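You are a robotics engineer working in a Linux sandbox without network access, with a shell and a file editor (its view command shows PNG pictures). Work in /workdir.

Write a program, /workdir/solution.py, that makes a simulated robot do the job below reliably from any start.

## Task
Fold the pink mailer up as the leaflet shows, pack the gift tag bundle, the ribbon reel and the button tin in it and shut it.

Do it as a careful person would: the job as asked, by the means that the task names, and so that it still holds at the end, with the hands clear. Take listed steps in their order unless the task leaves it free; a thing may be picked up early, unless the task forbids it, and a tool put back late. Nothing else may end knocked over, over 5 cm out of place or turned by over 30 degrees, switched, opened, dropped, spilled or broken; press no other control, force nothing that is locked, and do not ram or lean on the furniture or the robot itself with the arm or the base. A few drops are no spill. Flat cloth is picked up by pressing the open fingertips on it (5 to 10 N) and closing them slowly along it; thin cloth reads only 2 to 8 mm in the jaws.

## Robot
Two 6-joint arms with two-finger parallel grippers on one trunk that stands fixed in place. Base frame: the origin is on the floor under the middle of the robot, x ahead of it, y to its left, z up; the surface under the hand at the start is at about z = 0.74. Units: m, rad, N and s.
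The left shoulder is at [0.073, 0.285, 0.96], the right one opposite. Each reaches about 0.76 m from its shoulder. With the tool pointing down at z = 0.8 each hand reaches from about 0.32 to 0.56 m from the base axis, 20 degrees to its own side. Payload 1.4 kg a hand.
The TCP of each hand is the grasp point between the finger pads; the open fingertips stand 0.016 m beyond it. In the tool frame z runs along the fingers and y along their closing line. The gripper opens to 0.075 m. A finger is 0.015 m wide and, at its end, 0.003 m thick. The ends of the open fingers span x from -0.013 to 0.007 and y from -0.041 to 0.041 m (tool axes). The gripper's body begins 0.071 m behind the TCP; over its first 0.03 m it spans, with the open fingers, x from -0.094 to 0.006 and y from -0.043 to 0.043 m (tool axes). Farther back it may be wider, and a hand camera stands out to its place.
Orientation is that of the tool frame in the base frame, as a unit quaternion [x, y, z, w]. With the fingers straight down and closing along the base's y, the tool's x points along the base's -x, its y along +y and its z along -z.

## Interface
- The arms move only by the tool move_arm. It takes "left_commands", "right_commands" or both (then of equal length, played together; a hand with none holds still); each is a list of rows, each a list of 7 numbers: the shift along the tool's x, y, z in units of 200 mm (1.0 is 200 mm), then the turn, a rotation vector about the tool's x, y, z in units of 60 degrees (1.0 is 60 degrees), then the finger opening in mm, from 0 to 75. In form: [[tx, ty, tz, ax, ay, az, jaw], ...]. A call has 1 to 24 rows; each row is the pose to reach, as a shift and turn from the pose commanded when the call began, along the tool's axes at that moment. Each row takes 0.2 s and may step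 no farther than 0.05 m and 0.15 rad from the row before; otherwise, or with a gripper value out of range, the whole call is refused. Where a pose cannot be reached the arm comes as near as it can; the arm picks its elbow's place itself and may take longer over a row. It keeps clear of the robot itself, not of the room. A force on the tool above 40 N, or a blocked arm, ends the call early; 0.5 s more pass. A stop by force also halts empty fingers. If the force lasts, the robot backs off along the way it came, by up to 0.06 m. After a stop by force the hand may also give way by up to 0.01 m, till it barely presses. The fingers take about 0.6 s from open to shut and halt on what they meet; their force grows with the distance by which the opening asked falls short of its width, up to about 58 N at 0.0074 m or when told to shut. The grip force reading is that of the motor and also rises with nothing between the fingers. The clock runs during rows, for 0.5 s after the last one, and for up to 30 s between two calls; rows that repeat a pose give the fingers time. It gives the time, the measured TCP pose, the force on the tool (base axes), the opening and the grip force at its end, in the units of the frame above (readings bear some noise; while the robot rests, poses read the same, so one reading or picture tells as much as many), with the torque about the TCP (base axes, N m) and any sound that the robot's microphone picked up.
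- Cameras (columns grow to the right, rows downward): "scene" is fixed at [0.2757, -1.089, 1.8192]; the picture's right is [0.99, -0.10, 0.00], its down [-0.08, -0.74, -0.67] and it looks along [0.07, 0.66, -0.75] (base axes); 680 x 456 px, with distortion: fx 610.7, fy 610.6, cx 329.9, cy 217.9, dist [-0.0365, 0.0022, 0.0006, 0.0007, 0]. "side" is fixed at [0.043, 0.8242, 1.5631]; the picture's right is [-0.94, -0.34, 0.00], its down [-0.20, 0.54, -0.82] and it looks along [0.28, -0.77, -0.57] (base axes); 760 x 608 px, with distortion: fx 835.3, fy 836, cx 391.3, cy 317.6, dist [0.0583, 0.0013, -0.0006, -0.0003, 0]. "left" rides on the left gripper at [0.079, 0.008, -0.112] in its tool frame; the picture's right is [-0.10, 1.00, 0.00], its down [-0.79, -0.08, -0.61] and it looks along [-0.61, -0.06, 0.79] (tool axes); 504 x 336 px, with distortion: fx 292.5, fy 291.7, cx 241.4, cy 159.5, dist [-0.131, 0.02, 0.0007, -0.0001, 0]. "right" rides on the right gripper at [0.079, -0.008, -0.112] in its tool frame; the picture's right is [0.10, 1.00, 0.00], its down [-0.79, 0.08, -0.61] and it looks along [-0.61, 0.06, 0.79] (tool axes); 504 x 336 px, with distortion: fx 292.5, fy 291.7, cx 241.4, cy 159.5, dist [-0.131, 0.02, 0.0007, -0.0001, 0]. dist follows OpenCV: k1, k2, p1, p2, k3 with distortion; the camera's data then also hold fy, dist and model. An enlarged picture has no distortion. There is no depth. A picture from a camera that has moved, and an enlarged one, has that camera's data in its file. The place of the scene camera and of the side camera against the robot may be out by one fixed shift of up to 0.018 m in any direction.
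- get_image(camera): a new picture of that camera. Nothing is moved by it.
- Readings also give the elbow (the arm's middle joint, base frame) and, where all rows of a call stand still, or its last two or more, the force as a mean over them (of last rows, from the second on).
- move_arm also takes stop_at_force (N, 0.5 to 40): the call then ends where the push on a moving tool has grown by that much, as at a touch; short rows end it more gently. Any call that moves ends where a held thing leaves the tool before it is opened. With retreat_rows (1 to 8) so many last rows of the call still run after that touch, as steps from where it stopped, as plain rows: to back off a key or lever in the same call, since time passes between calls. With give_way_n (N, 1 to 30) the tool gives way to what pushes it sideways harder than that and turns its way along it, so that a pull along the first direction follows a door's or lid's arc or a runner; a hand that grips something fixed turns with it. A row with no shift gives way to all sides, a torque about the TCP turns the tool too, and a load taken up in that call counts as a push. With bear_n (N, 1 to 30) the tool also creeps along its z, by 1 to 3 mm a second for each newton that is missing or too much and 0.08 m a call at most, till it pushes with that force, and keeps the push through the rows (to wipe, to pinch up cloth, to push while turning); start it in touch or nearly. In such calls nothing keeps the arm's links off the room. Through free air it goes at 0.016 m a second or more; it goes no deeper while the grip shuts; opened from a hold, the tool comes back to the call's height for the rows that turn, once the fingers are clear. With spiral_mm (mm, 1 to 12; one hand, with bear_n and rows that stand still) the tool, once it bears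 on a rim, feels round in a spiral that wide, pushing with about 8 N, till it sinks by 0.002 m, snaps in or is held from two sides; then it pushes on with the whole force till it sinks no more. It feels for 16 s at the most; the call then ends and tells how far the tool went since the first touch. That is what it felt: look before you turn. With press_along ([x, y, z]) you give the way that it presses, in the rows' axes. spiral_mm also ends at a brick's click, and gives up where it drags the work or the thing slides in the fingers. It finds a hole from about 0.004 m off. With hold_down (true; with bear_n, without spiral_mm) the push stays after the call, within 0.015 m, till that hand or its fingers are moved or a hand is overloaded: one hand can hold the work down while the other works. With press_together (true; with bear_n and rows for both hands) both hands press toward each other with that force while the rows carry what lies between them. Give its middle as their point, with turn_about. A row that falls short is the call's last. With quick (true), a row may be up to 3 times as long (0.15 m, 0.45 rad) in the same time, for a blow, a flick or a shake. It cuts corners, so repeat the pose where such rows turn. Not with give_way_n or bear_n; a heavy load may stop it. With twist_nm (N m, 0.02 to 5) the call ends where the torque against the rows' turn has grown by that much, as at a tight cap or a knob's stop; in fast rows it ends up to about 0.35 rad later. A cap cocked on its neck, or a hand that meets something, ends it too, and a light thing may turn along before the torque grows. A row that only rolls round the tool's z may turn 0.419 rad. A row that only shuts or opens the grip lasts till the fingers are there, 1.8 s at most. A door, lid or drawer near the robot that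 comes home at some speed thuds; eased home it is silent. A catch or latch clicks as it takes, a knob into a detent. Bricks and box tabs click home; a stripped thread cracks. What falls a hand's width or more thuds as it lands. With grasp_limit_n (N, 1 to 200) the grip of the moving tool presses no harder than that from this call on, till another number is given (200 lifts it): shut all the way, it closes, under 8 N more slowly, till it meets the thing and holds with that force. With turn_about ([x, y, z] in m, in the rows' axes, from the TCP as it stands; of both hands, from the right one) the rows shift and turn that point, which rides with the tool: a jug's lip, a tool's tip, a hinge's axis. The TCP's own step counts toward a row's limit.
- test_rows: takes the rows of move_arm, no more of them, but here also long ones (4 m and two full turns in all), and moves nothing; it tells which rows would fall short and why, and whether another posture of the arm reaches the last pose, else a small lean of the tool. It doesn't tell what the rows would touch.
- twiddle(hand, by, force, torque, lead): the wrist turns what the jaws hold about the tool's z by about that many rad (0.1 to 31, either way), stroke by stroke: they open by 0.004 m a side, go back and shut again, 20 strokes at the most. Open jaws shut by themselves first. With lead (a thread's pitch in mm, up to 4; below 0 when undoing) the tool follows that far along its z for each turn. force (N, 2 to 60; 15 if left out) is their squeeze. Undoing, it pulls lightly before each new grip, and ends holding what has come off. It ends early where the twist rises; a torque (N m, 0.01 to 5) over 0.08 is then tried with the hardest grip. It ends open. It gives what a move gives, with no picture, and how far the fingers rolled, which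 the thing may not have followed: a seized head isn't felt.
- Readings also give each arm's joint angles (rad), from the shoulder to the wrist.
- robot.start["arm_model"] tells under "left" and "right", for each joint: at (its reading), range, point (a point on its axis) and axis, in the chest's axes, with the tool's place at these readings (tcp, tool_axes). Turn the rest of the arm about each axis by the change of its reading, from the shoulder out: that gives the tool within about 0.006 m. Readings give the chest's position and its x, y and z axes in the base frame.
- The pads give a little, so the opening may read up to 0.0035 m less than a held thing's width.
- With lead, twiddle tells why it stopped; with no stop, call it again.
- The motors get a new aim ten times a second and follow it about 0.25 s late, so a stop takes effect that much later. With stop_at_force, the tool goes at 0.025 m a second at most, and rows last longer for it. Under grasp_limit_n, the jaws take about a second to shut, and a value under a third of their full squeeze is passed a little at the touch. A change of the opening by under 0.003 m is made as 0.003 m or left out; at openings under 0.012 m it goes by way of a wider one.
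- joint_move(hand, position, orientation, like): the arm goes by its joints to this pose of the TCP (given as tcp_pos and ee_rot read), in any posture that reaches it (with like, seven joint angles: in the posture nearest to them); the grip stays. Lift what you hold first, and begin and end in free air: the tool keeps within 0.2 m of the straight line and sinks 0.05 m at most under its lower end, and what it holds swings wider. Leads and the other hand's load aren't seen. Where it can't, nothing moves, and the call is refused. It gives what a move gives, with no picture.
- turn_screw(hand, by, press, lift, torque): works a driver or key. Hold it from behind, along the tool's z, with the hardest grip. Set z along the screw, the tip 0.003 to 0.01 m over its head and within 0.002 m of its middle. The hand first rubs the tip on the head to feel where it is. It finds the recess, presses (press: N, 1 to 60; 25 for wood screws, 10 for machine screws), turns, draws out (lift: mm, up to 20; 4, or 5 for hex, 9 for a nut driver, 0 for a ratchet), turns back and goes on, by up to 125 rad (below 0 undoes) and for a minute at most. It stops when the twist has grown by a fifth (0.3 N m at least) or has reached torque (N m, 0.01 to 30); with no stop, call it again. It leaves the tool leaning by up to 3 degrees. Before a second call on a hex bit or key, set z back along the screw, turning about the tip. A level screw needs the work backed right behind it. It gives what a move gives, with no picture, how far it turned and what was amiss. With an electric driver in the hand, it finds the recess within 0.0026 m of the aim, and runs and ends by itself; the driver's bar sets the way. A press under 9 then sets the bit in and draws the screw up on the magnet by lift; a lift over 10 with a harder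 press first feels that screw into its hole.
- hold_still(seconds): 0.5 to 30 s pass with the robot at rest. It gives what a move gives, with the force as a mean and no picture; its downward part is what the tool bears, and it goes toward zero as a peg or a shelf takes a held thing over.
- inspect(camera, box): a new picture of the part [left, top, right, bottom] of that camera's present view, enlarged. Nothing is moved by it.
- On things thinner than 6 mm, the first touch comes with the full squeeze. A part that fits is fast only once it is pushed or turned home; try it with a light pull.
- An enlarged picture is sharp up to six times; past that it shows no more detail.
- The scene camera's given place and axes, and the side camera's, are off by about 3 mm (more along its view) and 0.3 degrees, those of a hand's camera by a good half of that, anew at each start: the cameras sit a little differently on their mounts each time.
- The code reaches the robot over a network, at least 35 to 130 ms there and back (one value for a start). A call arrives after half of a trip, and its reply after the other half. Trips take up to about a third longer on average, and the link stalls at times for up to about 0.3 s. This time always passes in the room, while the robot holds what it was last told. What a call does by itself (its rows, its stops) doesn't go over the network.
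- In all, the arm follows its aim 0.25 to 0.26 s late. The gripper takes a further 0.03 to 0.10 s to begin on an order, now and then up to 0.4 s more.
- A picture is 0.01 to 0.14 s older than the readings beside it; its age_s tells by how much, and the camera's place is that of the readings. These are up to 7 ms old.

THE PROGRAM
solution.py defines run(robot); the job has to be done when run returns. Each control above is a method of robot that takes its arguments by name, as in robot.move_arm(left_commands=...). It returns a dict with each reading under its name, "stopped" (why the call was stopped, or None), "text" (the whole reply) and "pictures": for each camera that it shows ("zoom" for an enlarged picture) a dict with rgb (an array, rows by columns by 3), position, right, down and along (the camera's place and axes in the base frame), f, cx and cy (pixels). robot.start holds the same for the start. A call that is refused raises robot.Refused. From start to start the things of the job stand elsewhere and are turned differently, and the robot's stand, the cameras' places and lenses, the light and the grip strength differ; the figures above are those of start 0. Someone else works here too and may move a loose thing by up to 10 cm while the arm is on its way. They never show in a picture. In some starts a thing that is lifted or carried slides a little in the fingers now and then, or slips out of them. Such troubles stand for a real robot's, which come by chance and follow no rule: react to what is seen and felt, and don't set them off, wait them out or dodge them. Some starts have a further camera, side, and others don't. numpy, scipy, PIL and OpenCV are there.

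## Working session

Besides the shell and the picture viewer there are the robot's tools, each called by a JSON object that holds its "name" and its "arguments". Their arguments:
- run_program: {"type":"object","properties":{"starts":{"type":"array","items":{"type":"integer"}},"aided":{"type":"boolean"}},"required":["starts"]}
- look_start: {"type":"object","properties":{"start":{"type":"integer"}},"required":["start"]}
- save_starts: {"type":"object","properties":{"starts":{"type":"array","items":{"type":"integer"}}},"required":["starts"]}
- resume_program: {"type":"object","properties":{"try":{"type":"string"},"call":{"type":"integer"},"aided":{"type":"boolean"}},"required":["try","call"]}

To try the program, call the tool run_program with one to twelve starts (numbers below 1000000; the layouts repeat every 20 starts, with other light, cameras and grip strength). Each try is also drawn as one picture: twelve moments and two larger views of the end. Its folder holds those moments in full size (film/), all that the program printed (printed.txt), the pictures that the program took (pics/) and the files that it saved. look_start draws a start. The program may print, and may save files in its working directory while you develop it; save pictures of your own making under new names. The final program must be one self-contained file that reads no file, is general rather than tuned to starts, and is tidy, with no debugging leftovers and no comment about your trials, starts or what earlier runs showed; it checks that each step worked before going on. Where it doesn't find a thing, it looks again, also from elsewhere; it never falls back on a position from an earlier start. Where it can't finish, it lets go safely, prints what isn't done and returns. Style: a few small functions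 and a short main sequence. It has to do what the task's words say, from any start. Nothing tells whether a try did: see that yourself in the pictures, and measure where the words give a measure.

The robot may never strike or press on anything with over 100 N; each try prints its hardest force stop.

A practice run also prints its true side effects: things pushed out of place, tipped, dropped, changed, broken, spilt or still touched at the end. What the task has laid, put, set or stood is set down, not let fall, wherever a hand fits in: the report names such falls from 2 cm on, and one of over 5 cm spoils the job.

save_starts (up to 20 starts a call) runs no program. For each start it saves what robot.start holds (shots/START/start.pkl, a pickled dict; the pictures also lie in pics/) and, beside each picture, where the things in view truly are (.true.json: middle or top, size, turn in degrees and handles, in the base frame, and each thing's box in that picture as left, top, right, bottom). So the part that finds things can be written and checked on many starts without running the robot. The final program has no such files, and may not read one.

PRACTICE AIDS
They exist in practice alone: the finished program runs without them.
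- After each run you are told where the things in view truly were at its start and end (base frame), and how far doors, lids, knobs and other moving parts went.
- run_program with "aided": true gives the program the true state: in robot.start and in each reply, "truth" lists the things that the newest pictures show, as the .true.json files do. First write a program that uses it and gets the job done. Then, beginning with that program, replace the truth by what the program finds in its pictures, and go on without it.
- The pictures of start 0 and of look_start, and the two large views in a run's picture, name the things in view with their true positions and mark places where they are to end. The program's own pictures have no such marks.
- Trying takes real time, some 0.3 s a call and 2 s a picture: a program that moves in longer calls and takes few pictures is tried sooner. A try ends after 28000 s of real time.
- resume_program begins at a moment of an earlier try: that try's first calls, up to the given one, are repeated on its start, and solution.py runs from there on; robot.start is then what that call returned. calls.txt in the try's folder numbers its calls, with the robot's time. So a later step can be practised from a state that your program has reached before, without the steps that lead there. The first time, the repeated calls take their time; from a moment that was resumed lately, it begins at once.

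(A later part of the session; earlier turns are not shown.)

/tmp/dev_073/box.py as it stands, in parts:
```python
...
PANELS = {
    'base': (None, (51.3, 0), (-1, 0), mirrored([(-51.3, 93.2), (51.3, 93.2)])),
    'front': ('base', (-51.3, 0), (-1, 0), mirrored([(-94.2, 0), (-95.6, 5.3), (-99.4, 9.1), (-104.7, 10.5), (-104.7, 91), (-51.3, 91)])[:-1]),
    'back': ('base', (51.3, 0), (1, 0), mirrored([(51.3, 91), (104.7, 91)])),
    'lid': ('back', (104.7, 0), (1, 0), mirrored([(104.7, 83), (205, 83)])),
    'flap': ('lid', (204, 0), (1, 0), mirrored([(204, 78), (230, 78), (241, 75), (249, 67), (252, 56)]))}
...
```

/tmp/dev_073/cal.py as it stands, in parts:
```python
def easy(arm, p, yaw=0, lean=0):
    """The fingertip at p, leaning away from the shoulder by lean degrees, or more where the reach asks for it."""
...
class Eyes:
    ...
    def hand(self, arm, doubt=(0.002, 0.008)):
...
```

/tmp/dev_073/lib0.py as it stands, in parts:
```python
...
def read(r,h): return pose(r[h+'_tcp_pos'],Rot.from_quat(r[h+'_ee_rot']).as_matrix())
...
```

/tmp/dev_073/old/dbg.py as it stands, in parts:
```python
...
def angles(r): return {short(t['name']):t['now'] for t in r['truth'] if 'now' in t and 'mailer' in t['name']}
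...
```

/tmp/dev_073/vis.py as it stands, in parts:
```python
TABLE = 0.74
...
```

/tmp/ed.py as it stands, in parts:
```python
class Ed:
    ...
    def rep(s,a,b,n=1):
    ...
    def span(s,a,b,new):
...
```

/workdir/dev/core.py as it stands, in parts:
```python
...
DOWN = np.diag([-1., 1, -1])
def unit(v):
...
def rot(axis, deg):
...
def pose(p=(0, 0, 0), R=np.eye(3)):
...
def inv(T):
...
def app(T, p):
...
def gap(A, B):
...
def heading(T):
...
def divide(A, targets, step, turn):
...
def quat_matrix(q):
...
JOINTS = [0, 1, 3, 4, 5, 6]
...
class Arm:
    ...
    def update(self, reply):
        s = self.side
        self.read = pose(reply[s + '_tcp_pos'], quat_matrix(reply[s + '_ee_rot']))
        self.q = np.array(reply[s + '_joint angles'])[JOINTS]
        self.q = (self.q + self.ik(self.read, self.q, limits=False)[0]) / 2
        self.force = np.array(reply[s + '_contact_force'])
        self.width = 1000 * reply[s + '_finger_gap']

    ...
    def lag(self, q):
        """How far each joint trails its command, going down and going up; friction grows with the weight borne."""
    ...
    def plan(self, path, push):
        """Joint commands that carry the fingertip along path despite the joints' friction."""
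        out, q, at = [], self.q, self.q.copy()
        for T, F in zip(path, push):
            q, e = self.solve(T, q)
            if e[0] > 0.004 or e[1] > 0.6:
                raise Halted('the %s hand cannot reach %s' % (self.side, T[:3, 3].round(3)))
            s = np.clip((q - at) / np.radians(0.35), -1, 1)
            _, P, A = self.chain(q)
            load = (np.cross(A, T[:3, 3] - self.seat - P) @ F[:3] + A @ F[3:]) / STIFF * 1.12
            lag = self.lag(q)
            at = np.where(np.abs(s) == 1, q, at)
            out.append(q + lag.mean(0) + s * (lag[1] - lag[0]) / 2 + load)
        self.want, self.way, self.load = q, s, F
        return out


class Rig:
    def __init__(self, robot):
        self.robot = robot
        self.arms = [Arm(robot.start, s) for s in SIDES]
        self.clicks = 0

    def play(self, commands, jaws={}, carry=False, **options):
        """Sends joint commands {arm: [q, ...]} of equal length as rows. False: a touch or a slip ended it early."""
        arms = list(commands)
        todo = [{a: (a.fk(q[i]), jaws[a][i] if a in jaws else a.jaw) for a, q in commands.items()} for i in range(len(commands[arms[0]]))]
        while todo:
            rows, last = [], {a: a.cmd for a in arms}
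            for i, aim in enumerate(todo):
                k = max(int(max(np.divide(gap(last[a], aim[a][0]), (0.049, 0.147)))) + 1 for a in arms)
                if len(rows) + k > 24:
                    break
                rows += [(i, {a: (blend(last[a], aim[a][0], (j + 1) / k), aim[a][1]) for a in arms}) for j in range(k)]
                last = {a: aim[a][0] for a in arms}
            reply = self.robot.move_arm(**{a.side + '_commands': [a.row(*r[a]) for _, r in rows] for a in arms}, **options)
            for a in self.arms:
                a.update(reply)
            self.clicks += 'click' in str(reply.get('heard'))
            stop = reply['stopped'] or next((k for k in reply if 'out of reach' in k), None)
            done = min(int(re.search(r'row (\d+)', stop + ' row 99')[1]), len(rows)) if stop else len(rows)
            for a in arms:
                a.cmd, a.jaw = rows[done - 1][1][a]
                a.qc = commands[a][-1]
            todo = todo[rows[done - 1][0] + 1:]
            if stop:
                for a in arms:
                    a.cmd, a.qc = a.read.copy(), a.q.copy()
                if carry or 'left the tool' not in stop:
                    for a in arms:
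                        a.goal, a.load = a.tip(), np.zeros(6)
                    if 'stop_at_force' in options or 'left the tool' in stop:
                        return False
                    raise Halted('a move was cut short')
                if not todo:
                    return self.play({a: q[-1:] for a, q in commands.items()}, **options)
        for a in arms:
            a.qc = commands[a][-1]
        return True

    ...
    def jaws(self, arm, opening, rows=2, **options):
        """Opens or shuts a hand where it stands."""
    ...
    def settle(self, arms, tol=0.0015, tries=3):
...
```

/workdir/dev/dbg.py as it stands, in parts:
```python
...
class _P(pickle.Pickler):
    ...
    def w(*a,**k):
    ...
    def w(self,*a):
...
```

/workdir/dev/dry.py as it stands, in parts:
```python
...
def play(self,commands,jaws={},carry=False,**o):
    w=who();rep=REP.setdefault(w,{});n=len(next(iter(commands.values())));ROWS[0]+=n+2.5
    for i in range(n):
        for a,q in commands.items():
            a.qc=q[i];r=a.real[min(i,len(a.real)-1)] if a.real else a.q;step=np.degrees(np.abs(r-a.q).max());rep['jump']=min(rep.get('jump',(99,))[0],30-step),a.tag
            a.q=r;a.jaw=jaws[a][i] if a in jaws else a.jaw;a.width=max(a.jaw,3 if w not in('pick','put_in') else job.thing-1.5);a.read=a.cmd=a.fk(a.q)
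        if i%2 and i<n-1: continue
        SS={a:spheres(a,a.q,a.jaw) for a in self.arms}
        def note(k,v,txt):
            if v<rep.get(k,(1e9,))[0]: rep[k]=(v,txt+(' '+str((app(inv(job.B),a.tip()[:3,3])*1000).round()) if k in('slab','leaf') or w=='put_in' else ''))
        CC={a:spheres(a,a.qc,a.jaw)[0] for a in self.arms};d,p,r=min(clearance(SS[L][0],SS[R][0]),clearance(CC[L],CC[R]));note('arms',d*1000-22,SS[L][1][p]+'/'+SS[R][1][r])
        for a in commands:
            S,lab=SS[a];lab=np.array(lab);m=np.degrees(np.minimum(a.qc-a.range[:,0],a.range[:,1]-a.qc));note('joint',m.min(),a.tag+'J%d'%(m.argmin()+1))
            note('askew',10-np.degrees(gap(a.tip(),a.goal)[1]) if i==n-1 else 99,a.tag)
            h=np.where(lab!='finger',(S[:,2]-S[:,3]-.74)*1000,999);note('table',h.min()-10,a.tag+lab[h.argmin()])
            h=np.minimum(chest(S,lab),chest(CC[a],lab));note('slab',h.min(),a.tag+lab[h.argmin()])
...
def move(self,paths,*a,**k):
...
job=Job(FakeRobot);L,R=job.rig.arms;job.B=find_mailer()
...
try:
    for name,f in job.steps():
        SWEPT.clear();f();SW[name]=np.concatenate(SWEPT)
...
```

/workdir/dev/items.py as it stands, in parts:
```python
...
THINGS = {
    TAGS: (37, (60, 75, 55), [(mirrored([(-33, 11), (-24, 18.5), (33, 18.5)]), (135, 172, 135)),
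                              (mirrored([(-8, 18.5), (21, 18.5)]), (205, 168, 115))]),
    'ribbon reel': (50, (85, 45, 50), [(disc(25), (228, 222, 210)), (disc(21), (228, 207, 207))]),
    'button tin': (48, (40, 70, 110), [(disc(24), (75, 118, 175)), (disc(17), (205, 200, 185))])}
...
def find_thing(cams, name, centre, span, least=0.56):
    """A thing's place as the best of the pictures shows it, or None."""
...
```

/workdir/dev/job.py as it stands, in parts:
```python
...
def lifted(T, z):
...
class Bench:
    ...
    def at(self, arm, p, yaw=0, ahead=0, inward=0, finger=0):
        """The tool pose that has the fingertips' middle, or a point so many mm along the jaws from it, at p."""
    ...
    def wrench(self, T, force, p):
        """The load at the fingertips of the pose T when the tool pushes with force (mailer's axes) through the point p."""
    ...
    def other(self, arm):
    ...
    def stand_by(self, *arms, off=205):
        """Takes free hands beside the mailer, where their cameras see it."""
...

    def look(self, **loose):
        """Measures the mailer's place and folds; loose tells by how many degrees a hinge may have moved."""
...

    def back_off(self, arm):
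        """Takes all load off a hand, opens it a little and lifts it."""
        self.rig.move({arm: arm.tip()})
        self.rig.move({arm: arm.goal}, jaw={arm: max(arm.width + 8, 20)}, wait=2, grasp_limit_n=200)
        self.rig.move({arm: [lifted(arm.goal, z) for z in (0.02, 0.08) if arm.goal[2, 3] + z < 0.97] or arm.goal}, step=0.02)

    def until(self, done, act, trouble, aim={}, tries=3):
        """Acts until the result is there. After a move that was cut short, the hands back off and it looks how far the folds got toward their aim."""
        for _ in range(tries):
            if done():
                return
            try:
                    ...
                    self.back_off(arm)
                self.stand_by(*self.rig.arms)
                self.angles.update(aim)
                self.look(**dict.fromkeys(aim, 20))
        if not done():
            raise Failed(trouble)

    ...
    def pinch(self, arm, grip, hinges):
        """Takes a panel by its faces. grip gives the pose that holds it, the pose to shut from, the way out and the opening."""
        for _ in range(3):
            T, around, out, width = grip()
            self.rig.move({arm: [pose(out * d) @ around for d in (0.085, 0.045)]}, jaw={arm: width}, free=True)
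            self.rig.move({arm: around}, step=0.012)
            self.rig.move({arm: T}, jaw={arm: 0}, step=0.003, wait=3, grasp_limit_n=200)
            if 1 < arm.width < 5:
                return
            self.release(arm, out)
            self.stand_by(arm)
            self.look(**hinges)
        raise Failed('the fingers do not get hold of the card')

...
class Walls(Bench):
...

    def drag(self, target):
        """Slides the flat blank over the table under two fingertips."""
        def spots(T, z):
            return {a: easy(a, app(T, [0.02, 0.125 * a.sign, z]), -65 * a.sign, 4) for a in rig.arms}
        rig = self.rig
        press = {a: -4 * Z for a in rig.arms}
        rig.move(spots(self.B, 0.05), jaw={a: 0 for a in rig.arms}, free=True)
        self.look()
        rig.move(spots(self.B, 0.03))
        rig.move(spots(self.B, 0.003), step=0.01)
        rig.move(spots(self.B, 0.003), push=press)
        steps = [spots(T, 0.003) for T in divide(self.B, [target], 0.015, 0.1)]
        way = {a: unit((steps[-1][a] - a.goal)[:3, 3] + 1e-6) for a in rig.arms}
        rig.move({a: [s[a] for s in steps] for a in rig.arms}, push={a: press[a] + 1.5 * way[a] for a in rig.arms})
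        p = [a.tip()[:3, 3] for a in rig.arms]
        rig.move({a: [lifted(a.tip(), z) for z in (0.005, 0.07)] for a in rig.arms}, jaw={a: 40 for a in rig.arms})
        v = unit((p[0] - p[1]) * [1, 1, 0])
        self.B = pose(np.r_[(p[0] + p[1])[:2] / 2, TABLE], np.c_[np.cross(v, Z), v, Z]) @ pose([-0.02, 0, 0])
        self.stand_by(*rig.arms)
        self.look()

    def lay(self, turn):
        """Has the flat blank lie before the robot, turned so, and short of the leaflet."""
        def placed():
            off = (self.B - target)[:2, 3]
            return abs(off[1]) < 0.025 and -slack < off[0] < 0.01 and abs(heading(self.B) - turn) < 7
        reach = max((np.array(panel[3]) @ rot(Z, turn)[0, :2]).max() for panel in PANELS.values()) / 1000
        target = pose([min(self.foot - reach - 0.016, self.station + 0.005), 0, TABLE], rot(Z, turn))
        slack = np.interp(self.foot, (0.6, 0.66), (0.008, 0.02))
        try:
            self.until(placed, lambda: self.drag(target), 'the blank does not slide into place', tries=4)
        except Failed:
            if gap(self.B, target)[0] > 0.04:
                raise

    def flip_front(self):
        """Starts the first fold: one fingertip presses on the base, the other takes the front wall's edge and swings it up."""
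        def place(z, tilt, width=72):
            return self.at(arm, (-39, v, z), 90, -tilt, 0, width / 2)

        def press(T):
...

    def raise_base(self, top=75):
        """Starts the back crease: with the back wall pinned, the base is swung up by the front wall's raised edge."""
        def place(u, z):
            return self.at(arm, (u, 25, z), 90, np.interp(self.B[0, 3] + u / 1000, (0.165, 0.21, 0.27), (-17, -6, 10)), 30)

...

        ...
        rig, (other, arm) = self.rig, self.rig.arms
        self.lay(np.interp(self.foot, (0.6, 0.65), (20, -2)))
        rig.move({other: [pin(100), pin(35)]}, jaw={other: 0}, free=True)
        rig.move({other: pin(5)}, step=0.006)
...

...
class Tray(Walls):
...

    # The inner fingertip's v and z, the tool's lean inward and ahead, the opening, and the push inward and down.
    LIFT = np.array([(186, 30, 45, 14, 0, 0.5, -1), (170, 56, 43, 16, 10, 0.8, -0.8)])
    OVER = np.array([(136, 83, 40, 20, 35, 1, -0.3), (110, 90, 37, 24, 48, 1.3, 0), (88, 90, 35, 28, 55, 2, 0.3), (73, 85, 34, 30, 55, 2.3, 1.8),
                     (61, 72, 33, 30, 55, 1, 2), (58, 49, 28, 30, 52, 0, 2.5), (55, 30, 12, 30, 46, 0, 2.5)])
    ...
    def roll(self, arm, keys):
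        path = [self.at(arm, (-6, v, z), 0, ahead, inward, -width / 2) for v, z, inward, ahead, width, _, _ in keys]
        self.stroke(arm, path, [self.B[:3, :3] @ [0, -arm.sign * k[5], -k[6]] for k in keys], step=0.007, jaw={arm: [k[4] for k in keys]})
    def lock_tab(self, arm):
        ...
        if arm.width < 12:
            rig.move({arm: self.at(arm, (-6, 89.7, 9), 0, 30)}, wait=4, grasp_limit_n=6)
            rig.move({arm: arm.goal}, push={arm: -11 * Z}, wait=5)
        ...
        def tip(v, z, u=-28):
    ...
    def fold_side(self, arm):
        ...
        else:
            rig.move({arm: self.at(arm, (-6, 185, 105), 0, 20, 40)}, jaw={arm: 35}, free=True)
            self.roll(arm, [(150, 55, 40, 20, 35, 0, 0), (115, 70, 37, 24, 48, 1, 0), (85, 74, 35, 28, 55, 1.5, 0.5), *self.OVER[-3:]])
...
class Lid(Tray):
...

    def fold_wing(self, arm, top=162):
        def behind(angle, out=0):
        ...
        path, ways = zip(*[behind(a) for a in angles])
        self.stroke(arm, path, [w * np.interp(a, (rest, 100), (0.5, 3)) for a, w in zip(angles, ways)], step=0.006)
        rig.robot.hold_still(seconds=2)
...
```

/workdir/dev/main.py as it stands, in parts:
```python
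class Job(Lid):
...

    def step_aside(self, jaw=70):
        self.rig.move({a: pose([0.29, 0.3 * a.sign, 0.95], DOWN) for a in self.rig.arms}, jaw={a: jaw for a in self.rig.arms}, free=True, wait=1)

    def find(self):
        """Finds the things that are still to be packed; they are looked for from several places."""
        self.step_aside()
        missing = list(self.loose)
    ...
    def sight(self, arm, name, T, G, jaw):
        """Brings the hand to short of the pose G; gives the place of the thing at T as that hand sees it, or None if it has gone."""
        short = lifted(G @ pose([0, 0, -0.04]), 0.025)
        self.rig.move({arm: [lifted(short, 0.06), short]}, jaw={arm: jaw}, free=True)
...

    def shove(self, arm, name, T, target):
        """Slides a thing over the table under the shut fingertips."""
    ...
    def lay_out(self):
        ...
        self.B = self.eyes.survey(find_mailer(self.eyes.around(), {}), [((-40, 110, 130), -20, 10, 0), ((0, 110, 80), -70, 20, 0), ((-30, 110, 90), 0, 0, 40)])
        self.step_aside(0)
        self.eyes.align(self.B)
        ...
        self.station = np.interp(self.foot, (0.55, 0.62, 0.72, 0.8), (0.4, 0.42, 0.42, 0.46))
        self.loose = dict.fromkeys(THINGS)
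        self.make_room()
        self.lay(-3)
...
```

```bash
cd /workdir/dev; cp /tmp/job_075.py job.py; mkdir -p old/v075; cp core.py job.py main.py cal.py vis.py items.py old/v075/; cat > /tmp/e1.py <<'EOF'
from ed import Ed
c=Ed('core.py')
c.rep("""        self.read = pose(reply[s + '_tcp_pos'], quat_matrix(reply[s + '_ee_rot']))
        self.q = np.array(reply[s + '_joint angles'])[JOINTS]
""","""        self.posture = dict(position=reply[s + '_tcp_pos'], orientation=reply[s + '_ee_rot'], like=reply[s + '_joint angles'])
        self.read = pose(reply[s + '_tcp_pos'], quat_matrix(reply[s + '_ee_rot']))
        self.q = np.array(reply[s + '_joint angles'])[JOINTS]
""")
c.rep("""            out.append(q + lag.mean(0) + s * (lag[1] - lag[0]) / 2 + load)
""","""            out.append(np.clip(q + lag.mean(0) + s * (lag[1] - lag[0]) / 2 + load, *(self.range + [0.015, -0.015]).T))
""")
c.rep("""        self.clicks = 0

""","""        self.clicks = 0

    def note(self, reply):
        for a in self.arms:
            a.update(reply)
        self.clicks += 'click' in str(reply.get('heard'))

    def anchor(self, arm):
        \"\"\"Makes the pose where a hand stands its commanded pose, which is unknown after a row fell short.\"\"\"
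        arm.cmd, arm.qc = arm.read.copy(), arm.q.copy()
        with suppress(self.robot.Refused):
            self.note(self.robot.joint_move(hand=arm.side, **arm.posture))

""")
c.rep("""            for a in self.arms:
                a.update(reply)
            self.clicks += 'click' in str(reply.get('heard'))
            stop =""","""            self.note(reply)
            stop =""")
c.rep("""            if stop:
                for a in arms:
                    a.cmd, a.qc = a.read.copy(), a.q.copy()
""","""            if stop:
                for a in self.arms:
                    if reply['stopped']:
                        a.cmd, a.qc = a.read.copy(), a.q.copy()
                    elif a in arms:
                        self.anchor(a)
""")
c.rep("""                    if 'stop_at_force' in options or 'left the tool' in stop:""","""                    if 'left the tool' in stop:""")
c.rep("False: a touch or a slip ended it early.","False: what was carried has slipped.")
j=Ed('job.py')
j.span("    def back_off(self, arm):","    def until(",'''    def back_off(self, arm):
        """Takes all load off a hand, opens it a little and lifts it, away from the trunk."""
        with suppress(Halted):
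            self.rig.move({arm: arm.tip()})
        with suppress(Halted):
            self.rig.jaws(arm, max(arm.width + 8, 20), grasp_limit_n=200)
        for z in (0.02, 0.06):
            with suppress(Halted):
                self.rig.move({arm: pose([0.03 * (arm.goal[0, 3] < 0.26), 0, z * (arm.goal[2, 3] + z < 0.97)]) @ arm.goal}, step=0.04)

''')
j.rep("""                self.stand_by(*self.rig.arms)
                self.angles.update(aim)
""","""                self.stand_by(*self.rig.arms)
                for arm in self.rig.arms:
                    self.rig.anchor(arm)
                self.angles.update(aim)
""")
j.span("    def drag(self, target):","    def raise_base(",'''    def drag(self, target):
        """Slides the flat blank over the table under two fingertips."""
        def spots(T, z):
            return {a: easy(a, app(T, [0.03, 0.125 * a.sign, z]), -65 * a.sign, 4) for a in rig.arms}

        def under_tips():
            left, right = (a.tip()[:3, 3] for a in rig.arms)
            v = unit((left - right) * [1, 1, 0])
            return pose(np.r_[(left + right)[:2] / 2, TABLE], np.c_[np.cross(v, Z), v, Z])
        rig = self.rig
        press = {a: -4 * Z for a in rig.arms}
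        rig.move(spots(self.B, 0.05), jaw={a: 0 for a in rig.arms}, free=True)
        self.look()
        rig.move(spots(self.B, 0.03))
        rig.move(spots(self.B, 0.003), step=0.01)
        rig.move(spots(self.B, 0.003), push=press)
        aim, held = self.B, inv(under_tips()) @ self.B
        for _ in range(3):
            if max(np.divide(gap(self.B, target), (0.005, 0.04))) > 1:
                steps = divide(aim, [target @ inv(self.B) @ aim], 0.015, 0.1)
                paths = {a: [spots(T, 0.003)[a] for T in steps] for a in rig.arms}
                rig.move(paths, push={a: press[a] + 1.5 * unit((paths[a][-1] - a.goal)[:3, 3] + 1e-6) for a in rig.arms})
                aim, self.B = steps[-1], under_tips() @ held
        rig.move({a: [lifted(a.tip(), z) for z in (0.005, 0.07)] for a in rig.arms}, jaw={a: 40 for a in rig.arms})
        self.stand_by(*rig.arms)
        self.look()

    def lay(self, turn):
        """Has the flat blank lie before the robot, turned so, and short of the leaflet."""
        def placed():
            off = (self.B - target)[:2, 3]
            return abs(off[1]) < 0.025 and -0.02 < off[0] < 0.01 and abs(heading(self.B) - turn) < 7
        reach = max((np.array(panel[3]) @ rot(Z, turn)[0, :2]).max() for panel in PANELS.values()) / 1000
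        target = pose([min(self.foot - reach - 0.016, self.station + 0.005), 0, TABLE], rot(Z, turn))
        try:
            self.until(placed, lambda: self.drag(target), 'the blank does not slide into place', tries=4)
        except Failed:
            if gap(self.B, target)[0] > 0.04:
                raise

    def flip_front(self):
        """Starts the first fold: one fingertip presses on the base, the other takes the front wall's edge and swings it up."""
        def place(z, tilt, width=72):
            return self.at(arm, (-39, v, z), 90, -tilt, 0, width / 2)

        def press(T):
            return self.wrench(T, -17 * Z, (-39, v * arm.sign, 0))
        rig, (arm, v) = self.rig, (self.left, -45) if self.askew else (self.right, 45)
        self.lay(self.askew - 3)
        self.stand_by(self.other(arm), off=330 if self.askew else 205)
        rig.move({arm: [place(80, -4), place(30, -4)]}, jaw={arm: 72}, free=True)
        self.look()
        rig.move({arm: [place(30, -4), place(16, -4)]})
        rig.settle([arm])
        rig.move({arm: place(2, -4)}, step=0.006)
        rig.move({arm: arm.goal}, push={arm: press(arm.goal)})
        rig.jaws(arm, 0, grasp_limit_n=9)
        path = [place(2, tilt, 62) for tilt in (-2, *range(0, 31, 3))]
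        rig.move({arm: path}, push={arm: [press(T) for T in path]}, wait=2, grasp_limit_n=13)
        rig.jaws(arm, arm.width + 8, 1)
        rig.move({arm: [arm.goal, arm.goal @ pose([0, 0, -0.03]), place(80, 15, 66)]}, step=0.02, grasp_limit_n=200)
        self.stand_by(arm)
        self.angles['front'] = max(self.angles['front'], 10)
        self.look(front=10)

''')
j.rep("""            return self.at(arm, (u, 25, z), 90, np.interp(self.B[0, 3] + u / 1000, (0.165, 0.21, 0.27), (-17, -6, 10)), 30)""",
"""            return self.at(arm, (u, 25, z), 90, np.interp(app(self.B, [u / 1000, -0.025, 0])[0], (0.165, 0.21, 0.27), (-17, -6, 10)), 30)""")
j.rep("        self.lay(np.interp(self.foot, (0.6, 0.65), (20, -2)))\n","        self.lay(self.askew - 3)\n")
j.rep("""    # The inner fingertip's v and z, the tool's lean inward and ahead, the opening, and the push inward and down.
    LIFT = np.array([(186, 30, 45, 14, 0, 0.5, -1), (170, 56, 43, 16, 10, 0.8, -0.8)])
""","""    # The inner fingertip's v and z, the tool's lean inward and ahead, the opening, and the push inward and down.
    LIFT = np.array([(186, 30, 45, 14, 0, 0.5, -1), (170, 56, 43, 16, 10, 0.8, -0.8)])
""")
j.rep("""self.at(arm, (-6, v, z), 0, ahead, inward, -width / 2) for""","""self.at(arm, (np.interp(z, (13, 40), (-7, -14)), v, z), 0, ahead, inward, -width / 2) for""")
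j.rep("self.at(arm, (-6, 89.7, 9), 0, 30)","self.at(arm, (-7, 89.7, 9), 0, 30)")
j.rep("self.at(arm, (-6, 185, 105), 0, 20, 40)","self.at(arm, (-14, 185, 105), 0, 20, 40)")
j.rep("    def fold_wing(self, arm, top=162):","    def fold_wing(self, arm, top=170):")
j.rep("np.interp(a, (rest, 100), (0.5, 3))","np.interp(a, (rest, 110, top), (0.5, 3, 4.5))")
m=Ed('main.py')
m.span("        short = lifted(G @ pose([0, 0, -0.04]), 0.025)","    def shove(",'''        for _ in range(3):
            short = lifted(G @ pose([0, 0, -0.04]), 0.025)
            self.rig.move({arm: [lifted(short, 0.06), short]}, jaw={arm: jaw}, free=True)
            seen = find_thing([self.eyes.hand(arm)], name, T[:3, 3], (0.03, 0.03))
            if seen is None or gap(seen, T)[0] < 0.02:
                return seen
            G, T = pose((seen - T)[:3, 3]) @ G, seen
        return None

''')
m.rep("""        self.loose = dict.fromkeys(THINGS)
""","""        self.askew = 48 * (self.foot < 0.635)
        self.loose = dict.fromkeys(THINGS)
""")
EOF
python3 /tmp/e1.py 2>&1 || (cp /tmp/e1.py . && python3 e1.py; rm e1.py); cat ed.py; cat dryall.sh; python3 dry.py 0.605; python3 dry.py 0.56
```

```text
class Ed:
    def __init__(s,f): s.p='/workdir/dev/'+f;s.s=open(s.p).read()
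    def rep(s,a,b,n=1):
        assert s.s.count(a)==n,(a,s.s.count(a));s.s=s.s.replace(a,b);s.save()
    def span(s,a,b,new):
        i=s.s.index(a);j=s.s.index(b,i) if b else len(s.s);s.s=s.s[:i]+new+s.s[j:];s.save()
    def save(s): open(s.p,'w').write(s.s)
cd /workdir/dev
(for f in 0.56 0.605; do echo == $f; python3 dry.py $f; done) > /tmp/a.txt 2>&1 & (for f in 0.705 0.77; do echo == $f; python3 dry.py $f; done) > /tmp/b.txt 2>&1; wait; cat /tmp/a.txt /tmp/b.txt
survey                     arms=6(finger/finger)
drag/stand_by              joint=9(RJ4)
flip_front/stand_by        jump=-1(L) joint=8(RJ6)
flip_front                 jump=0(L) arms=-25(j5/finger) joint=9(LJ4)
raise_base                 arms=14(rail/finger) joint=6(RJ6) box=14(Rfinger:front) boxleaf=14()
raise_base/stand_by        joint=6(RJ6) boxleaf=14()
fold_front/pinch           joint=6(RJ6) boxleaf=14()
fold_front                 joint=6(RJ6)
fold_front/bend            table=-7(Rrail)
let_go/release             arms=-1(finger/finger)
hold/stand_by              joint=9(LJ4)
seat_tab                   arms=13(finger/finger) box=11(Lfinger:flap)
put_in                     boxrail=10(Rrail:wingL [-3. 46.  6.]) boxj5=14(Rj5:flap [ -3. -45.   6.]) boxfinger=3(Rfinger:wingL [-3. 46.  6.])
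stow/stand_by              joint=9(LJ4)
pack/stand_by              joint=9(LJ4)
start_flap                 arms=3(finger/finger)
fold_flap                  arms=11(j5/finger) joint=9(RJ4)
rows 2364.5 -> 472.90000000000003 s
survey                     arms=6(finger/finger)
drag                       arms=10(j5/j5)
drag/stand_by              joint=9(RJ4)
flip_front/stand_by        joint=8(RJ6)
flip_front                 jump=7(L) arms=5(j5/finger)
raise_base                 arms=14(rail/finger) joint=6(RJ6) box=14(Rfinger:front) boxleaf=14()
raise_base/stand_by        joint=6(RJ6) boxleaf=14()
fold_front/pinch           joint=6(RJ6) boxleaf=14()
fold_front/bend            table=-7(Rrail)
fold_front/stand_by        boxleaf=6()
fold_back/pinch            boxleaf=6()
let_go/release             arms=-1(finger/finger) boxleaf=6()
let_go/stand_by            boxleaf=6()
fold_back/bend             boxleaf=6()
fold_back/release          boxleaf=6()
hold/stand_by              joint=9(LJ4)
seat_tab                   arms=13(finger/finger) box=11(Lfinger:flap)
put_in                     boxrail=10(Rrail:wingL [-3. 46.  6.]) boxj5=15(Rj5:flap [ -3. -45.   6.]) boxfinger=3(Rfinger:wingL [-3. 46.  6.])
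stow/stand_by              joint=9(LJ4)
pack/stand_by              joint=9(LJ4)
start_flap                 arms=3(finger/finger)
fold_flap                  jump=9(L) arms=10(j5/finger) joint=9(RJ4)
rows 2369.5 -> 473.90000000000003 s
```

```bash
cd /workdir/dev; cat > /tmp/t1.py <<'EOF'
import sys
src=open('/workdir/dev/dry.py').read()
src=src.replace("note('arms',d*1000-22,SS[L][1][p]+'/'+SS[R][1][r])","note('arms',d*1000-22,SS[L][1][p]+'/'+SS[R][1][r]);w.startswith('flip_front') and print(w,i,round(d*1000-22),SS[L][1][p],SS[R][1][r],(app(inv(job.B),L.tip()[:3,3])*1000).round(),(app(inv(job.B),R.tip()[:3,3])*1000).round(),np.degrees(L.q).round(),np.degrees(R.q).round())").replace("for name,f in job.steps():","for name,f in job.steps()[:2]:")
exec(src)
EOF
python3 /tmp/t1.py 0.605 | head -48
```

```text
flip_front/stand_by 0 221 finger finger [ 46. 139. 125.] [ -60. -207.  125.] [ 32.  -8. 138.  22.  88.  12.] [  10.   45.   66.   79.   65. -103.]
flip_front/stand_by 2 274 finger finger [ 46. 139. 125.] [-101. -249.  125.] [ 32.  -8. 138.  22.  88.  12.] [   3.   42.   70.   79.   67. -110.]
flip_front 0 230 finger finger [ 29. 113. 118.] [-101. -249.  125.] [ 38.   1. 130.  25.  91.  13.] [   3.   42.   70.   79.   67. -110.]
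flip_front 2 155 finger finger [ -6.  60. 105.] [-101. -249.  125.] [ 45.  20. 109.  35.  93.  13.] [   3.   42.   70.   79.   67. -110.]
flip_front 4 75 j5 finger [-40.   8.  91.] [-101. -249.  125.] [50. 40. 81. 52. 94. 12.] [   3.   42.   70.   79.   67. -110.]
flip_front 6 -13 j5 finger [-75. -45.  77.] [-101. -249.  125.] [54. 69. 31. 79. 94.  9.] [   3.   42.   70.   79.   67. -110.]
flip_front 8 -25 j5 finger [-75. -45.  27.] [-101. -249.  125.] [54. 73. 33. 74. 94.  9.] [   3.   42.   70.   79.   67. -110.]
flip_front 0 -25 j5 finger [-75. -45.  27.] [-101. -249.  125.] [54. 73. 33. 74. 94.  9.] [   3.   42.   70.   79.   67. -110.]
flip_front 1 -16 j5 finger [-75. -45.  13.] [-101. -249.  125.] [54. 74. 35. 71. 94.  9.] [   3.   42.   70.   79.   67. -110.]
flip_front 0 -12 j5 finger [-75. -45.   9.] [-101. -249.  125.] [54. 74. 36. 71. 94.  9.] [   3.   42.   70.   79.   67. -110.]
flip_front 2 -5 j5 finger [-75. -45.  -1.] [-101. -249.  125.] [54. 75. 37. 69. 94.  9.] [   3.   42.   70.   79.   67. -110.]
flip_front 0 -5 j5 finger [-75. -45.  -1.] [-101. -249.  125.] [54. 75. 37. 69. 94.  9.] [   3.   42.   70.   79.   67. -110.]
flip_front 0 -5 j5 finger [-75. -45.  -1.] [-101. -249.  125.] [54. 75. 37. 69. 94.  9.] [   3.   42.   70.   79.   67. -110.]
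flip_front 1 -5 j5 finger [-75. -45.  -1.] [-101. -249.  125.] [54. 75. 37. 69. 94.  9.] [   3.   42.   70.   79.   67. -110.]
flip_front 0 -2 j5 finger [-70. -45.   1.] [-101. -249.  125.] [53. 74. 39. 68. 92.  8.] [   3.   42.   70.   79.   67. -110.]
flip_front 2 6 j5 finger [-70. -45.   4.] [-101. -249.  125.] [51. 72. 41. 66. 87.  6.] [   3.   42.   70.   79.   67. -110.]
flip_front 4 8 j5 finger [-70. -45.   7.] [-101. -249.  125.] [49. 71. 43. 65. 81.  4.] [   3.   42.   70.   79.   67. -110.]
flip_front 6 10 j5 finger [-69. -45.  10.] [-101. -249.  125.] [47. 71. 44. 65. 75.  2.] [   3.   42.   70.   79.   67. -110.]
flip_front 8 20 j5 finger [-68. -45.  13.] [-101. -249.  125.] [45. 71. 44. 65. 69. -0.] [   3.   42.   70.   79.   67. -110.]
flip_front 10 35 j5 finger [-67. -45.  16.] [-101. -249.  125.] [43. 72. 43. 66. 63. -3.] [   3.   42.   70.   79.   67. -110.]
flip_front 12 44 j5 finger [-66. -45.  17.] [-101. -249.  125.] [42. 73. 41. 67. 60. -4.] [   3.   42.   70.   79.   67. -110.]
flip_front 13 44 j5 finger [-66. -45.  17.] [-101. -249.  125.] [42. 73. 41. 67. 60. -4.] [   3.   42.   70.   79.   67. -110.]
flip_front 0 44 j5 finger [-66. -45.  17.] [-101. -249.  125.] [42. 73. 41. 67. 60. -4.] [   3.   42.   70.   79.   67. -110.]
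flip_front 0 44 j5 finger [-66. -45.  17.] [-101. -249.  125.] [42. 73. 41. 67. 60. -4.] [   3.   42.   70.   79.   67. -110.]
flip_front 2 48 j5 finger [-51. -45.  43.] [-101. -249.  125.] [40. 72. 37. 73. 60. -6.] [   3.   42.   70.   79.   67. -110.]
flip_front 4 12 j5 finger [-64. -45.  74.] [-101. -249.  125.] [45. 68. 36. 76. 70. -0.] [   3.   42.   70.   79.   67. -110.]
flip_front 5 12 j5 finger [-71. -45.  89.] [-101. -249.  125.] [47. 67. 32. 79. 75.  2.] [   3.   42.   70.   79.   67. -110.]
flip_front/stand_by 0 56 j5 finger [-54. -19.  94.] [-101. -249.  125.] [46. 50. 64. 62. 77.  5.] [   3.   42.   70.   79.   67. -110.]
flip_front/stand_by 2 131 finger finger [-21.  34. 104.] [-101. -249.  125.] [43. 28. 97. 42. 81.  9.] [   3.   42.   70.   79.   67. -110.]
flip_front/stand_by 4 202 finger finger [ 13.  86. 115.] [-101. -249.  125.] [ 38.  10. 120.  29.  85.  11.] [   3.   42.   70.   79.   67. -110.]
flip_front/stand_by 6 274 finger finger [ 46. 139. 125.] [-101. -249.  125.] [ 32.  -8. 138.  22.  88.  12.] [   3.   42.   70.   79.   67. -110.]
survey                     arms=6(finger/finger)
drag/stand_by              joint=9(RJ4)
flip_front/stand_by        jump=-1(L) joint=8(RJ6)
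flip_front                 jump=0(L) arms=-25(j5/finger) joint=9(LJ4)
raise_base                 arms=14(rail/finger) joint=6(RJ6) box=14(Rfinger:front) boxleaf=14()
raise_base/stand_by        joint=6(RJ6) boxleaf=14()
fold_front/pinch           joint=6(RJ6) boxleaf=14()
fold_front                 joint=6(RJ6)
fold_front/bend            table=-7(Rrail)
rows 639.5 -> 127.9 s
```

```bash
cd /workdir/dev; cat > e1.py <<'EOF'
from ed import Ed
j=Ed('job.py')
j.rep('''    def look(self, **loose):''','''    def step_aside(self, *arms, jaw=70):
        self.rig.move({a: pose([0.29, 0.3 * a.sign, 0.95], DOWN) for a in arms}, jaw={a: jaw for a in arms}, free=True, wait=1)

    def look(self, **loose):''')
j.rep("""(self.left, -45) if self.askew else (self.right, 45)
        self.lay(self.askew - 3)
        self.stand_by(self.other(arm), off=330 if self.askew else 205)
""","""(self.left, -27) if self.askew else (self.right, 45)
        self.lay(self.askew - 3)
        if self.askew:
            self.step_aside(self.right)
""")
m=Ed('main.py')
m.span("    def step_aside(self, jaw=70):","    def find(self):","")
m.rep("self.step_aside()","self.step_aside(*self.rig.arms)",2)
m.rep("self.step_aside(0)","self.step_aside(*self.rig.arms, jaw=0)")
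EOF
python3 e1.py; bash dryall.sh | grep -v "put_in\|seat_tab\|stand_by  *joint=9"
```

```text
== 0.56
survey                     arms=6(finger/finger)
drag                       arms=10(j5/j5)
flip_front                 jump=9(L)
raise_base                 arms=14(rail/finger) joint=6(RJ6) box=14(Rfinger:front) boxleaf=14()
raise_base/stand_by        joint=6(RJ6) boxleaf=14()
fold_front/pinch           joint=6(RJ6) boxleaf=14()
fold_front/bend            table=-7(Rrail)
fold_front/stand_by        boxleaf=6()
fold_back/pinch            boxleaf=6()
let_go/release             arms=-1(finger/finger) boxleaf=6()
let_go/stand_by            boxleaf=6()
fold_back/bend             boxleaf=6()
fold_back/release          boxleaf=6()
start_flap                 arms=3(finger/finger)
fold_flap                  jump=9(L) arms=10(j5/finger) joint=9(RJ4)
rows 2395.5 -> 479.1 s
== 0.605
survey                     arms=6(finger/finger)
flip_front/step_aside      joint=9(RJ4)
flip_front                 jump=4(L)
flip_front/stand_by        jump=4(L)
raise_base                 arms=14(rail/finger) joint=6(RJ6) box=14(Rfinger:front) boxleaf=14()
raise_base/stand_by        joint=6(RJ6) boxleaf=14()
fold_front/pinch           joint=6(RJ6) boxleaf=14()
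fold_front                 joint=6(RJ6)
fold_front/bend            table=-7(Rrail)
let_go/release             arms=-1(finger/finger)
start_flap                 arms=3(finger/finger)
fold_flap                  arms=11(j5/finger) joint=9(RJ4)
rows 2392.5 -> 478.5 s
== 0.705
survey                     arms=3(finger/finger)
flip_front                 joint=9(RJ4)
raise_base                 arms=13(rail/finger) box=14(Rfinger:front)
fold_front/bend            table=-7(Rrail)
let_go/release             arms=-1(finger/finger)
fold_ear                   joint=9(LJ4)
start_flap                 arms=3(finger/finger)
fold_flap                  arms=12(j5/finger) joint=9(RJ4)
rows 2308.5 -> 461.70000000000005 s
== 0.77
survey                     arms=1(finger/finger)
flip_front                 joint=9(RJ4) askew=3(R)
raise_base                 arms=9(rail/finger) box=14(Rfinger:front)
fold_front/bend            table=-7(Rrail)
let_go/release             arms=-1(finger/finger)
fold_ear                   joint=9(LJ4)
start_flap                 arms=3(finger/finger)
start_flap/pinch           joint=9(RJ4)
fold_flap                  jump=4(L) arms=14(j5/finger) joint=8(RJ4)
rows 2317.5 -> 463.5 s
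```

```bash
cd /workdir/dev; cat lk.py; ls ../runs/075_start70/look* | tail -8;  ls ../runs/075_start64/look* | tail -4; grep -h "look" ../runs/075_start{61,64,68,70,71,72}/log.txt | grep "wing\|shut\|lower" | cut -c1-150
```

```text
# python3 lk.py out.png run/lookNNNN ... : montage of the pictures of looks
import pickle,sys,cv2,numpy as np,glob
rows=[]
for f in sys.argv[2:]:
    d=pickle.load(open(glob.glob('/workdir/runs/'+f+'*.pkl')[0],'rb'))
    ims=[cv2.imdecode(c['jpg'],1)[...,::-1] for c in d['cams']]
    ims=[cv2.resize(i,(int(i.shape[1]*330/i.shape[0]),330)) for i in ims]
    r=np.hstack(ims).copy();cv2.putText(r,f,(3,14),0,.5,(0,255,255),1);rows.append(r)
W=max(r.shape[1] for r in rows)
cv2.imwrite(sys.argv[1],np.vstack([np.pad(r,((0,0),(0,W-r.shape[1]),(0,0))) for r in rows]))
../runs/075_start70/look0627.pkl
../runs/075_start70/look0664.pkl
../runs/075_start70/look0679.pkl
../runs/075_start70/look0686.pkl
../runs/075_start70/look0697.pkl
../runs/075_start70/look0741.pkl
../runs/075_start70/look0790.pkl
../runs/075_start70/look0804.pkl
../runs/075_start64/look0513.pkl
../runs/075_start64/look0549.pkl
../runs/075_start64/look0590.pkl
../runs/075_start64/look0612.pkl
 471 look fold_wing/look (436.6 -0.6 0.5) err(-0.4 1.2 0.5) lid=-1/-2 tL=90/82 iL=90/98 wL=90/90
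 525 look fold_wing/look (439.9 -2.1 -0.4) err(-0.0 -0.3 0.6) lid=-1/-2 tL=90/82 iL=90/98 wR=96/96
 574 look lower_lid/look (429.3 -6.0 0.0) moved(0.1 -4.1 0.2) err(0.3 -0.2 0.1) lid=38/37 flap=179/143 tL=90/82 iL=90/98
 495 look fold_wing/look (439.7 0.2 0.5) err(-0.2 0.8 -0.2) lid=-1/-2 wL=91/92
 549 look fold_wing/look (438.4 -1.5 0.2) err(-0.5 -1.0 0.5) lid=1/-2 wR=93/94
 590 look lower_lid/look (417.4 -8.5 1.7) moved(-8.9 -4.7 1.7) err(-0.4 1.0 0.0) lid=35/33 flap=145/145
 612 look shut/look (372.3 -14.3 0.9) moved(-45.2 -4.5 -0.9) err(-0.5 -0.1 0.2) lid=88/? flap=90/82
 458 look fold_wing/look (437.6 -0.4 1.0) err(0.4 1.1 -0.5) lid=-1/-2 tL=90/81 iL=90/98 wL=91/89 tR=90/81 iR=90/98
 512 look fold_wing/look (438.4 -2.9 -0.1) err(0.1 -1.4 -0.6) lid=0/-2 tL=90/81 iL=90/98 tR=90/81 iR=90/98 wR=93/96
 553 look lower_lid/look (419.8 -9.2 1.8) moved(-8.0 -5.6 1.4) err(-0.5 0.5 -0.7) lid=34/33 flap=144/144 tL=90/81 iL=90/98 tR=90/81 iR=90/98
 575 look shut/look (378.0 -18.3 0.2) moved(-42.1 -7.8 -1.6) err(-0.4 0.7 -0.3) lid=101/? flap=90/83 tL=90/81 iL=90/98 tR=90/81 iR=90/98
 664 look fold_wing/look (432.6 -1.3 0.0) err(0.9 -1.6 -0.2) lid=-1/-2 tL=90/80 iL=90/99 wL=76/94
 679 look fold_wing/look (430.5 0.7 0.1) err(0.8 -0.5 -0.1) lid=-1/-2 tL=90/80 iL=90/99 wL=98/101
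 741 look fold_wing/look (430.9 -1.6 -0.6) err(1.2 -1.8 0.2) lid=1/-2 tL=90/80 iL=90/99 wR=96/97
 790 look lower_lid/look (446.9 4.0 2.5) moved(26.1 5.8 2.4) err(0.2 -0.3 -0.7) lid=56/53 flap=185/112 tL=90/80 iL=90/99
 804 look shut/look (457.8 7.8 4.0) moved(11.2 3.3 1.4) err(0.2 -0.6 -0.3) lid=84/83 tL=90/80 iL=90/99 wL=90/104 wR=90/97
 517 look fold_wing/look (434.5 1.4 0.9) err(0.8 0.4 0.2) lid=-1/-2 wL=92/92 tR=90/80 iR=90/99
 579 look fold_wing/look (438.4 -2.3 -0.0) err(-0.3 -0.3 0.3) lid=-0/-2 tR=90/80 iR=90/99 wR=95/94
 628 look lower_lid/look (420.3 -6.3 2.1) moved(-9.3 -4.0 1.7) err(-0.4 -0.4 0.4) lid=34/34 flap=142/146 tR=90/80 iR=90/100
 479 look fold_wing/look (437.3 -2.0 0.4) err(0.5 -0.1 0.1) lid=-0/-2 tL=90/82 iL=90/97 wL=87/89
 533 look fold_wing/look (437.9 1.2 0.2) err(1.1 0.1 -0.1) lid=-0/-2 tL=90/82 iL=90/97 wR=97/96
 582 look lower_lid/look (422.0 -6.4 1.0) moved(-5.0 -7.4 0.9) err(0.1 -0.4 -0.4) lid=36/34 flap=140/143 tL=90/82
 604 look shut/look (375.6 -17.0 1.3) moved(-46.5 -9.8 0.3) err(-0.3 -0.7 -0.1) lid=85/? tL=90/82 iL=90/97 wR=90/96
```

```bash
cd /workdir/runs; sed -n '/CK ck6/,$p' 075_start70/log.txt | cut -c1-130; echo; sed -n '/CK ck6/,$p' 075_start64/log.txt | cut -c1-130 | tail -22
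```

```text
 741 CK ck6_741 shut the lid t=782
 742 ~fold_flap:1267 R (8 -164 198) e(-2 -4 -2) F(-0 1 -3) w60.5
 744 snap fold_flap lid=-2 flap=nan (-1.2 1.8 -0.2)
 745 ~fold_flap:1267 R (56 -57 219) e(1 -3 -0) F(10 2 3) w26.4
 747 snap fold_flap lid=-2 flap=0 (-0.2 1.8 -0.2)
 748 ~fold_flap:1267 R (57 -37 174) e(2 3 -2) F(0 -0 3) w26.4
 750 snap fold_flap lid=-2 flap=0 (-0.2 1.8 -0.2)
 751 ~fold_flap:1267 R (58 -38 176) e(2 2 -0) F(-5 1 0) w2.1
 753 snap fold_flap lid=-1 flap=1 (-0.2 1.8 -0.2)
 753 pinched fold_flap/start_flap R (58 -38 176) e(2 2 -0) F(-5 1 0) w2.1
 755 ~fold_flap:1267 R (67 -40 154) e(0 -0 1) F(-1 -0 4) w2.1
 757 snap fold_flap lid=-12 flap=94 (-0.2 1.8 0.8)
 758 ~fold_flap:1267 R (41 -37 170) e(1 3 2) F(-0 0 -0) w2.1
 760 snap fold_flap lid=0 flap=54 (1.7 3.9 0.8)
 761 ~fold_flap:1267 R (39 -41 165) e(-1 -1 -2) F(1 1 -3) w22.1
 763 snap fold_flap lid=0 flap=51 (1.7 3.9 0.8)
 764 ~fold_flap:1267 R (-12 -86 208) e(-2 3 3) F(4 5 -0) w22.1
 766 snap fold_flap lid=0 flap=51 (1.7 3.9 0.8)
 767 ~fold_flap:1271 R (58 -23 192) e(3 2 3) F(-4 -2 0) w35.1
 769 snap fold_flap lid=0 flap=51 (-0.5 1.5 0.1)
 770 ~fold_flap:1275 R (28 -29 136) e(-10 -4 4) F(-5 -4 9) w30.7
 772 snap fold_flap lid=8 flap=117 (-1.5 1.5 0.1)
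 775 CK ck6_775 lower_lid t=815
 776 ~lower_lid:1287 R (-12 -23 95) e(-1 2 0) F(-1 -1 6) w30.9
 778 snap lower_lid lid=53 flap=113 (13.9 6.1 3.1)
 790 look lower_lid/look (446.9 4.0 2.5) moved(26.1 5.8 2.4) err(0.2 -0.3 -0.7) lid=56/53 flap=185/112 tL=90/80 iL=90/99
 791 ~lower_lid:1292 R (-36 -26 60) e(7 -1 11) F(-2 -2 15) w57.5
 793 snap lower_lid lid=82 flap=96 (11.0 3.8 1.7)
 794 ~lower_lid:1293 R (-37 -25 57) e(6 -0 8) F(-3 -2 20) w57.7
 796 snap lower_lid lid=83 flap=95 (11.0 3.8 1.7)
 797 ~lower_lid:1294 R (-38 -26 142) e(5 -1 3) F(0 0 -3) w57.6
 799 snap lower_lid lid=83 flap=95 (11.0 3.8 1.7)
 804 look shut/look (457.8 7.8 4.0) moved(11.2 3.3 1.4) err(0.2 -0.6 -0.3) lid=84/83 tL=90/80 iL=90/99 wL=90/104 wR=90/97
 804 CK ck7_804 end t=831
 806 done t=831 real=1961 tL=80 tR=94 feL=89 oL=90 wL=104 iL=99 oR=90 wR=97 beL=89 lid=83 flap=95 front=89 back=89 base=0

 568 snap fold_flap lid=-1 flap=54 (0.5 1.0 0.5)
 569 ~fold_flap:1267 R (39 -40 165) e(-1 -0 -3) F(1 -0 -5) w22.1
 571 snap fold_flap lid=-1 flap=50 (0.5 1.0 0.5)
 572 ~fold_flap:1267 R (-9 -87 208) e(1 3 2) F(4 3 -0) w22.1
 574 snap fold_flap lid=-1 flap=50 (0.5 1.0 0.5)
 575 ~fold_flap:1271 R (59 -24 188) e(4 1 0) F(-8 -2 -2) w35.0
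 577 snap fold_flap lid=-1 flap=50 (0.0 1.1 0.2)
 578 ~fold_flap:1275 R (35 -27 133) e(-3 -2 1) F(-1 -0 6) w28.3
 580 snap fold_flap lid=4 flap=134 (0.0 1.1 -0.8)
 583 CK ck6_583 lower_lid t=755
 584 ~lower_lid:1287 R (-11 -31 94) e(1 -6 -2) F(1 -1 6) w30.2
 586 snap lower_lid lid=33 flap=145 (-20.5 -5.7 1.7)
 590 look lower_lid/look (417.4 -8.5 1.7) moved(-8.9 -4.7 1.7) err(-0.4 1.0 0.0) lid=35/33 flap=145/145
 591 ~lower_lid:1292 R (-14 -22 75) e(29 3 25) F(-1 -2 18) w58.5
 593 snap lower_lid lid=30 flap=94 (-21.5 1.8 -2.0)
 594 ~lower_lid:1293 R (-16 -27 69) e(27 -2 20) F(-1 -1 22) w58.5
 596 snap lower_lid lid=29 flap=99 (-21.5 1.8 -2.0)
 597 ~lower_lid:1294 R (-40 -27 141) e(3 -2 1) F(-1 -0 -4) w58.0
 599 snap lower_lid lid=15 flap=82 (-46.6 -0.3 -3.0)
 612 look shut/look (372.3 -14.3 0.9) moved(-45.2 -4.5 -0.9) err(-0.5 -0.1 0.2) lid=88/? flap=90/82
 612 CK ck7_612 end t=771
 614 done t=771 real=1785 wR=94 wL=91 tR=93 oR=90 tL=93 iR=86 feR=89 oL=90 iL=86 feL=89 flap=82 base=0
```

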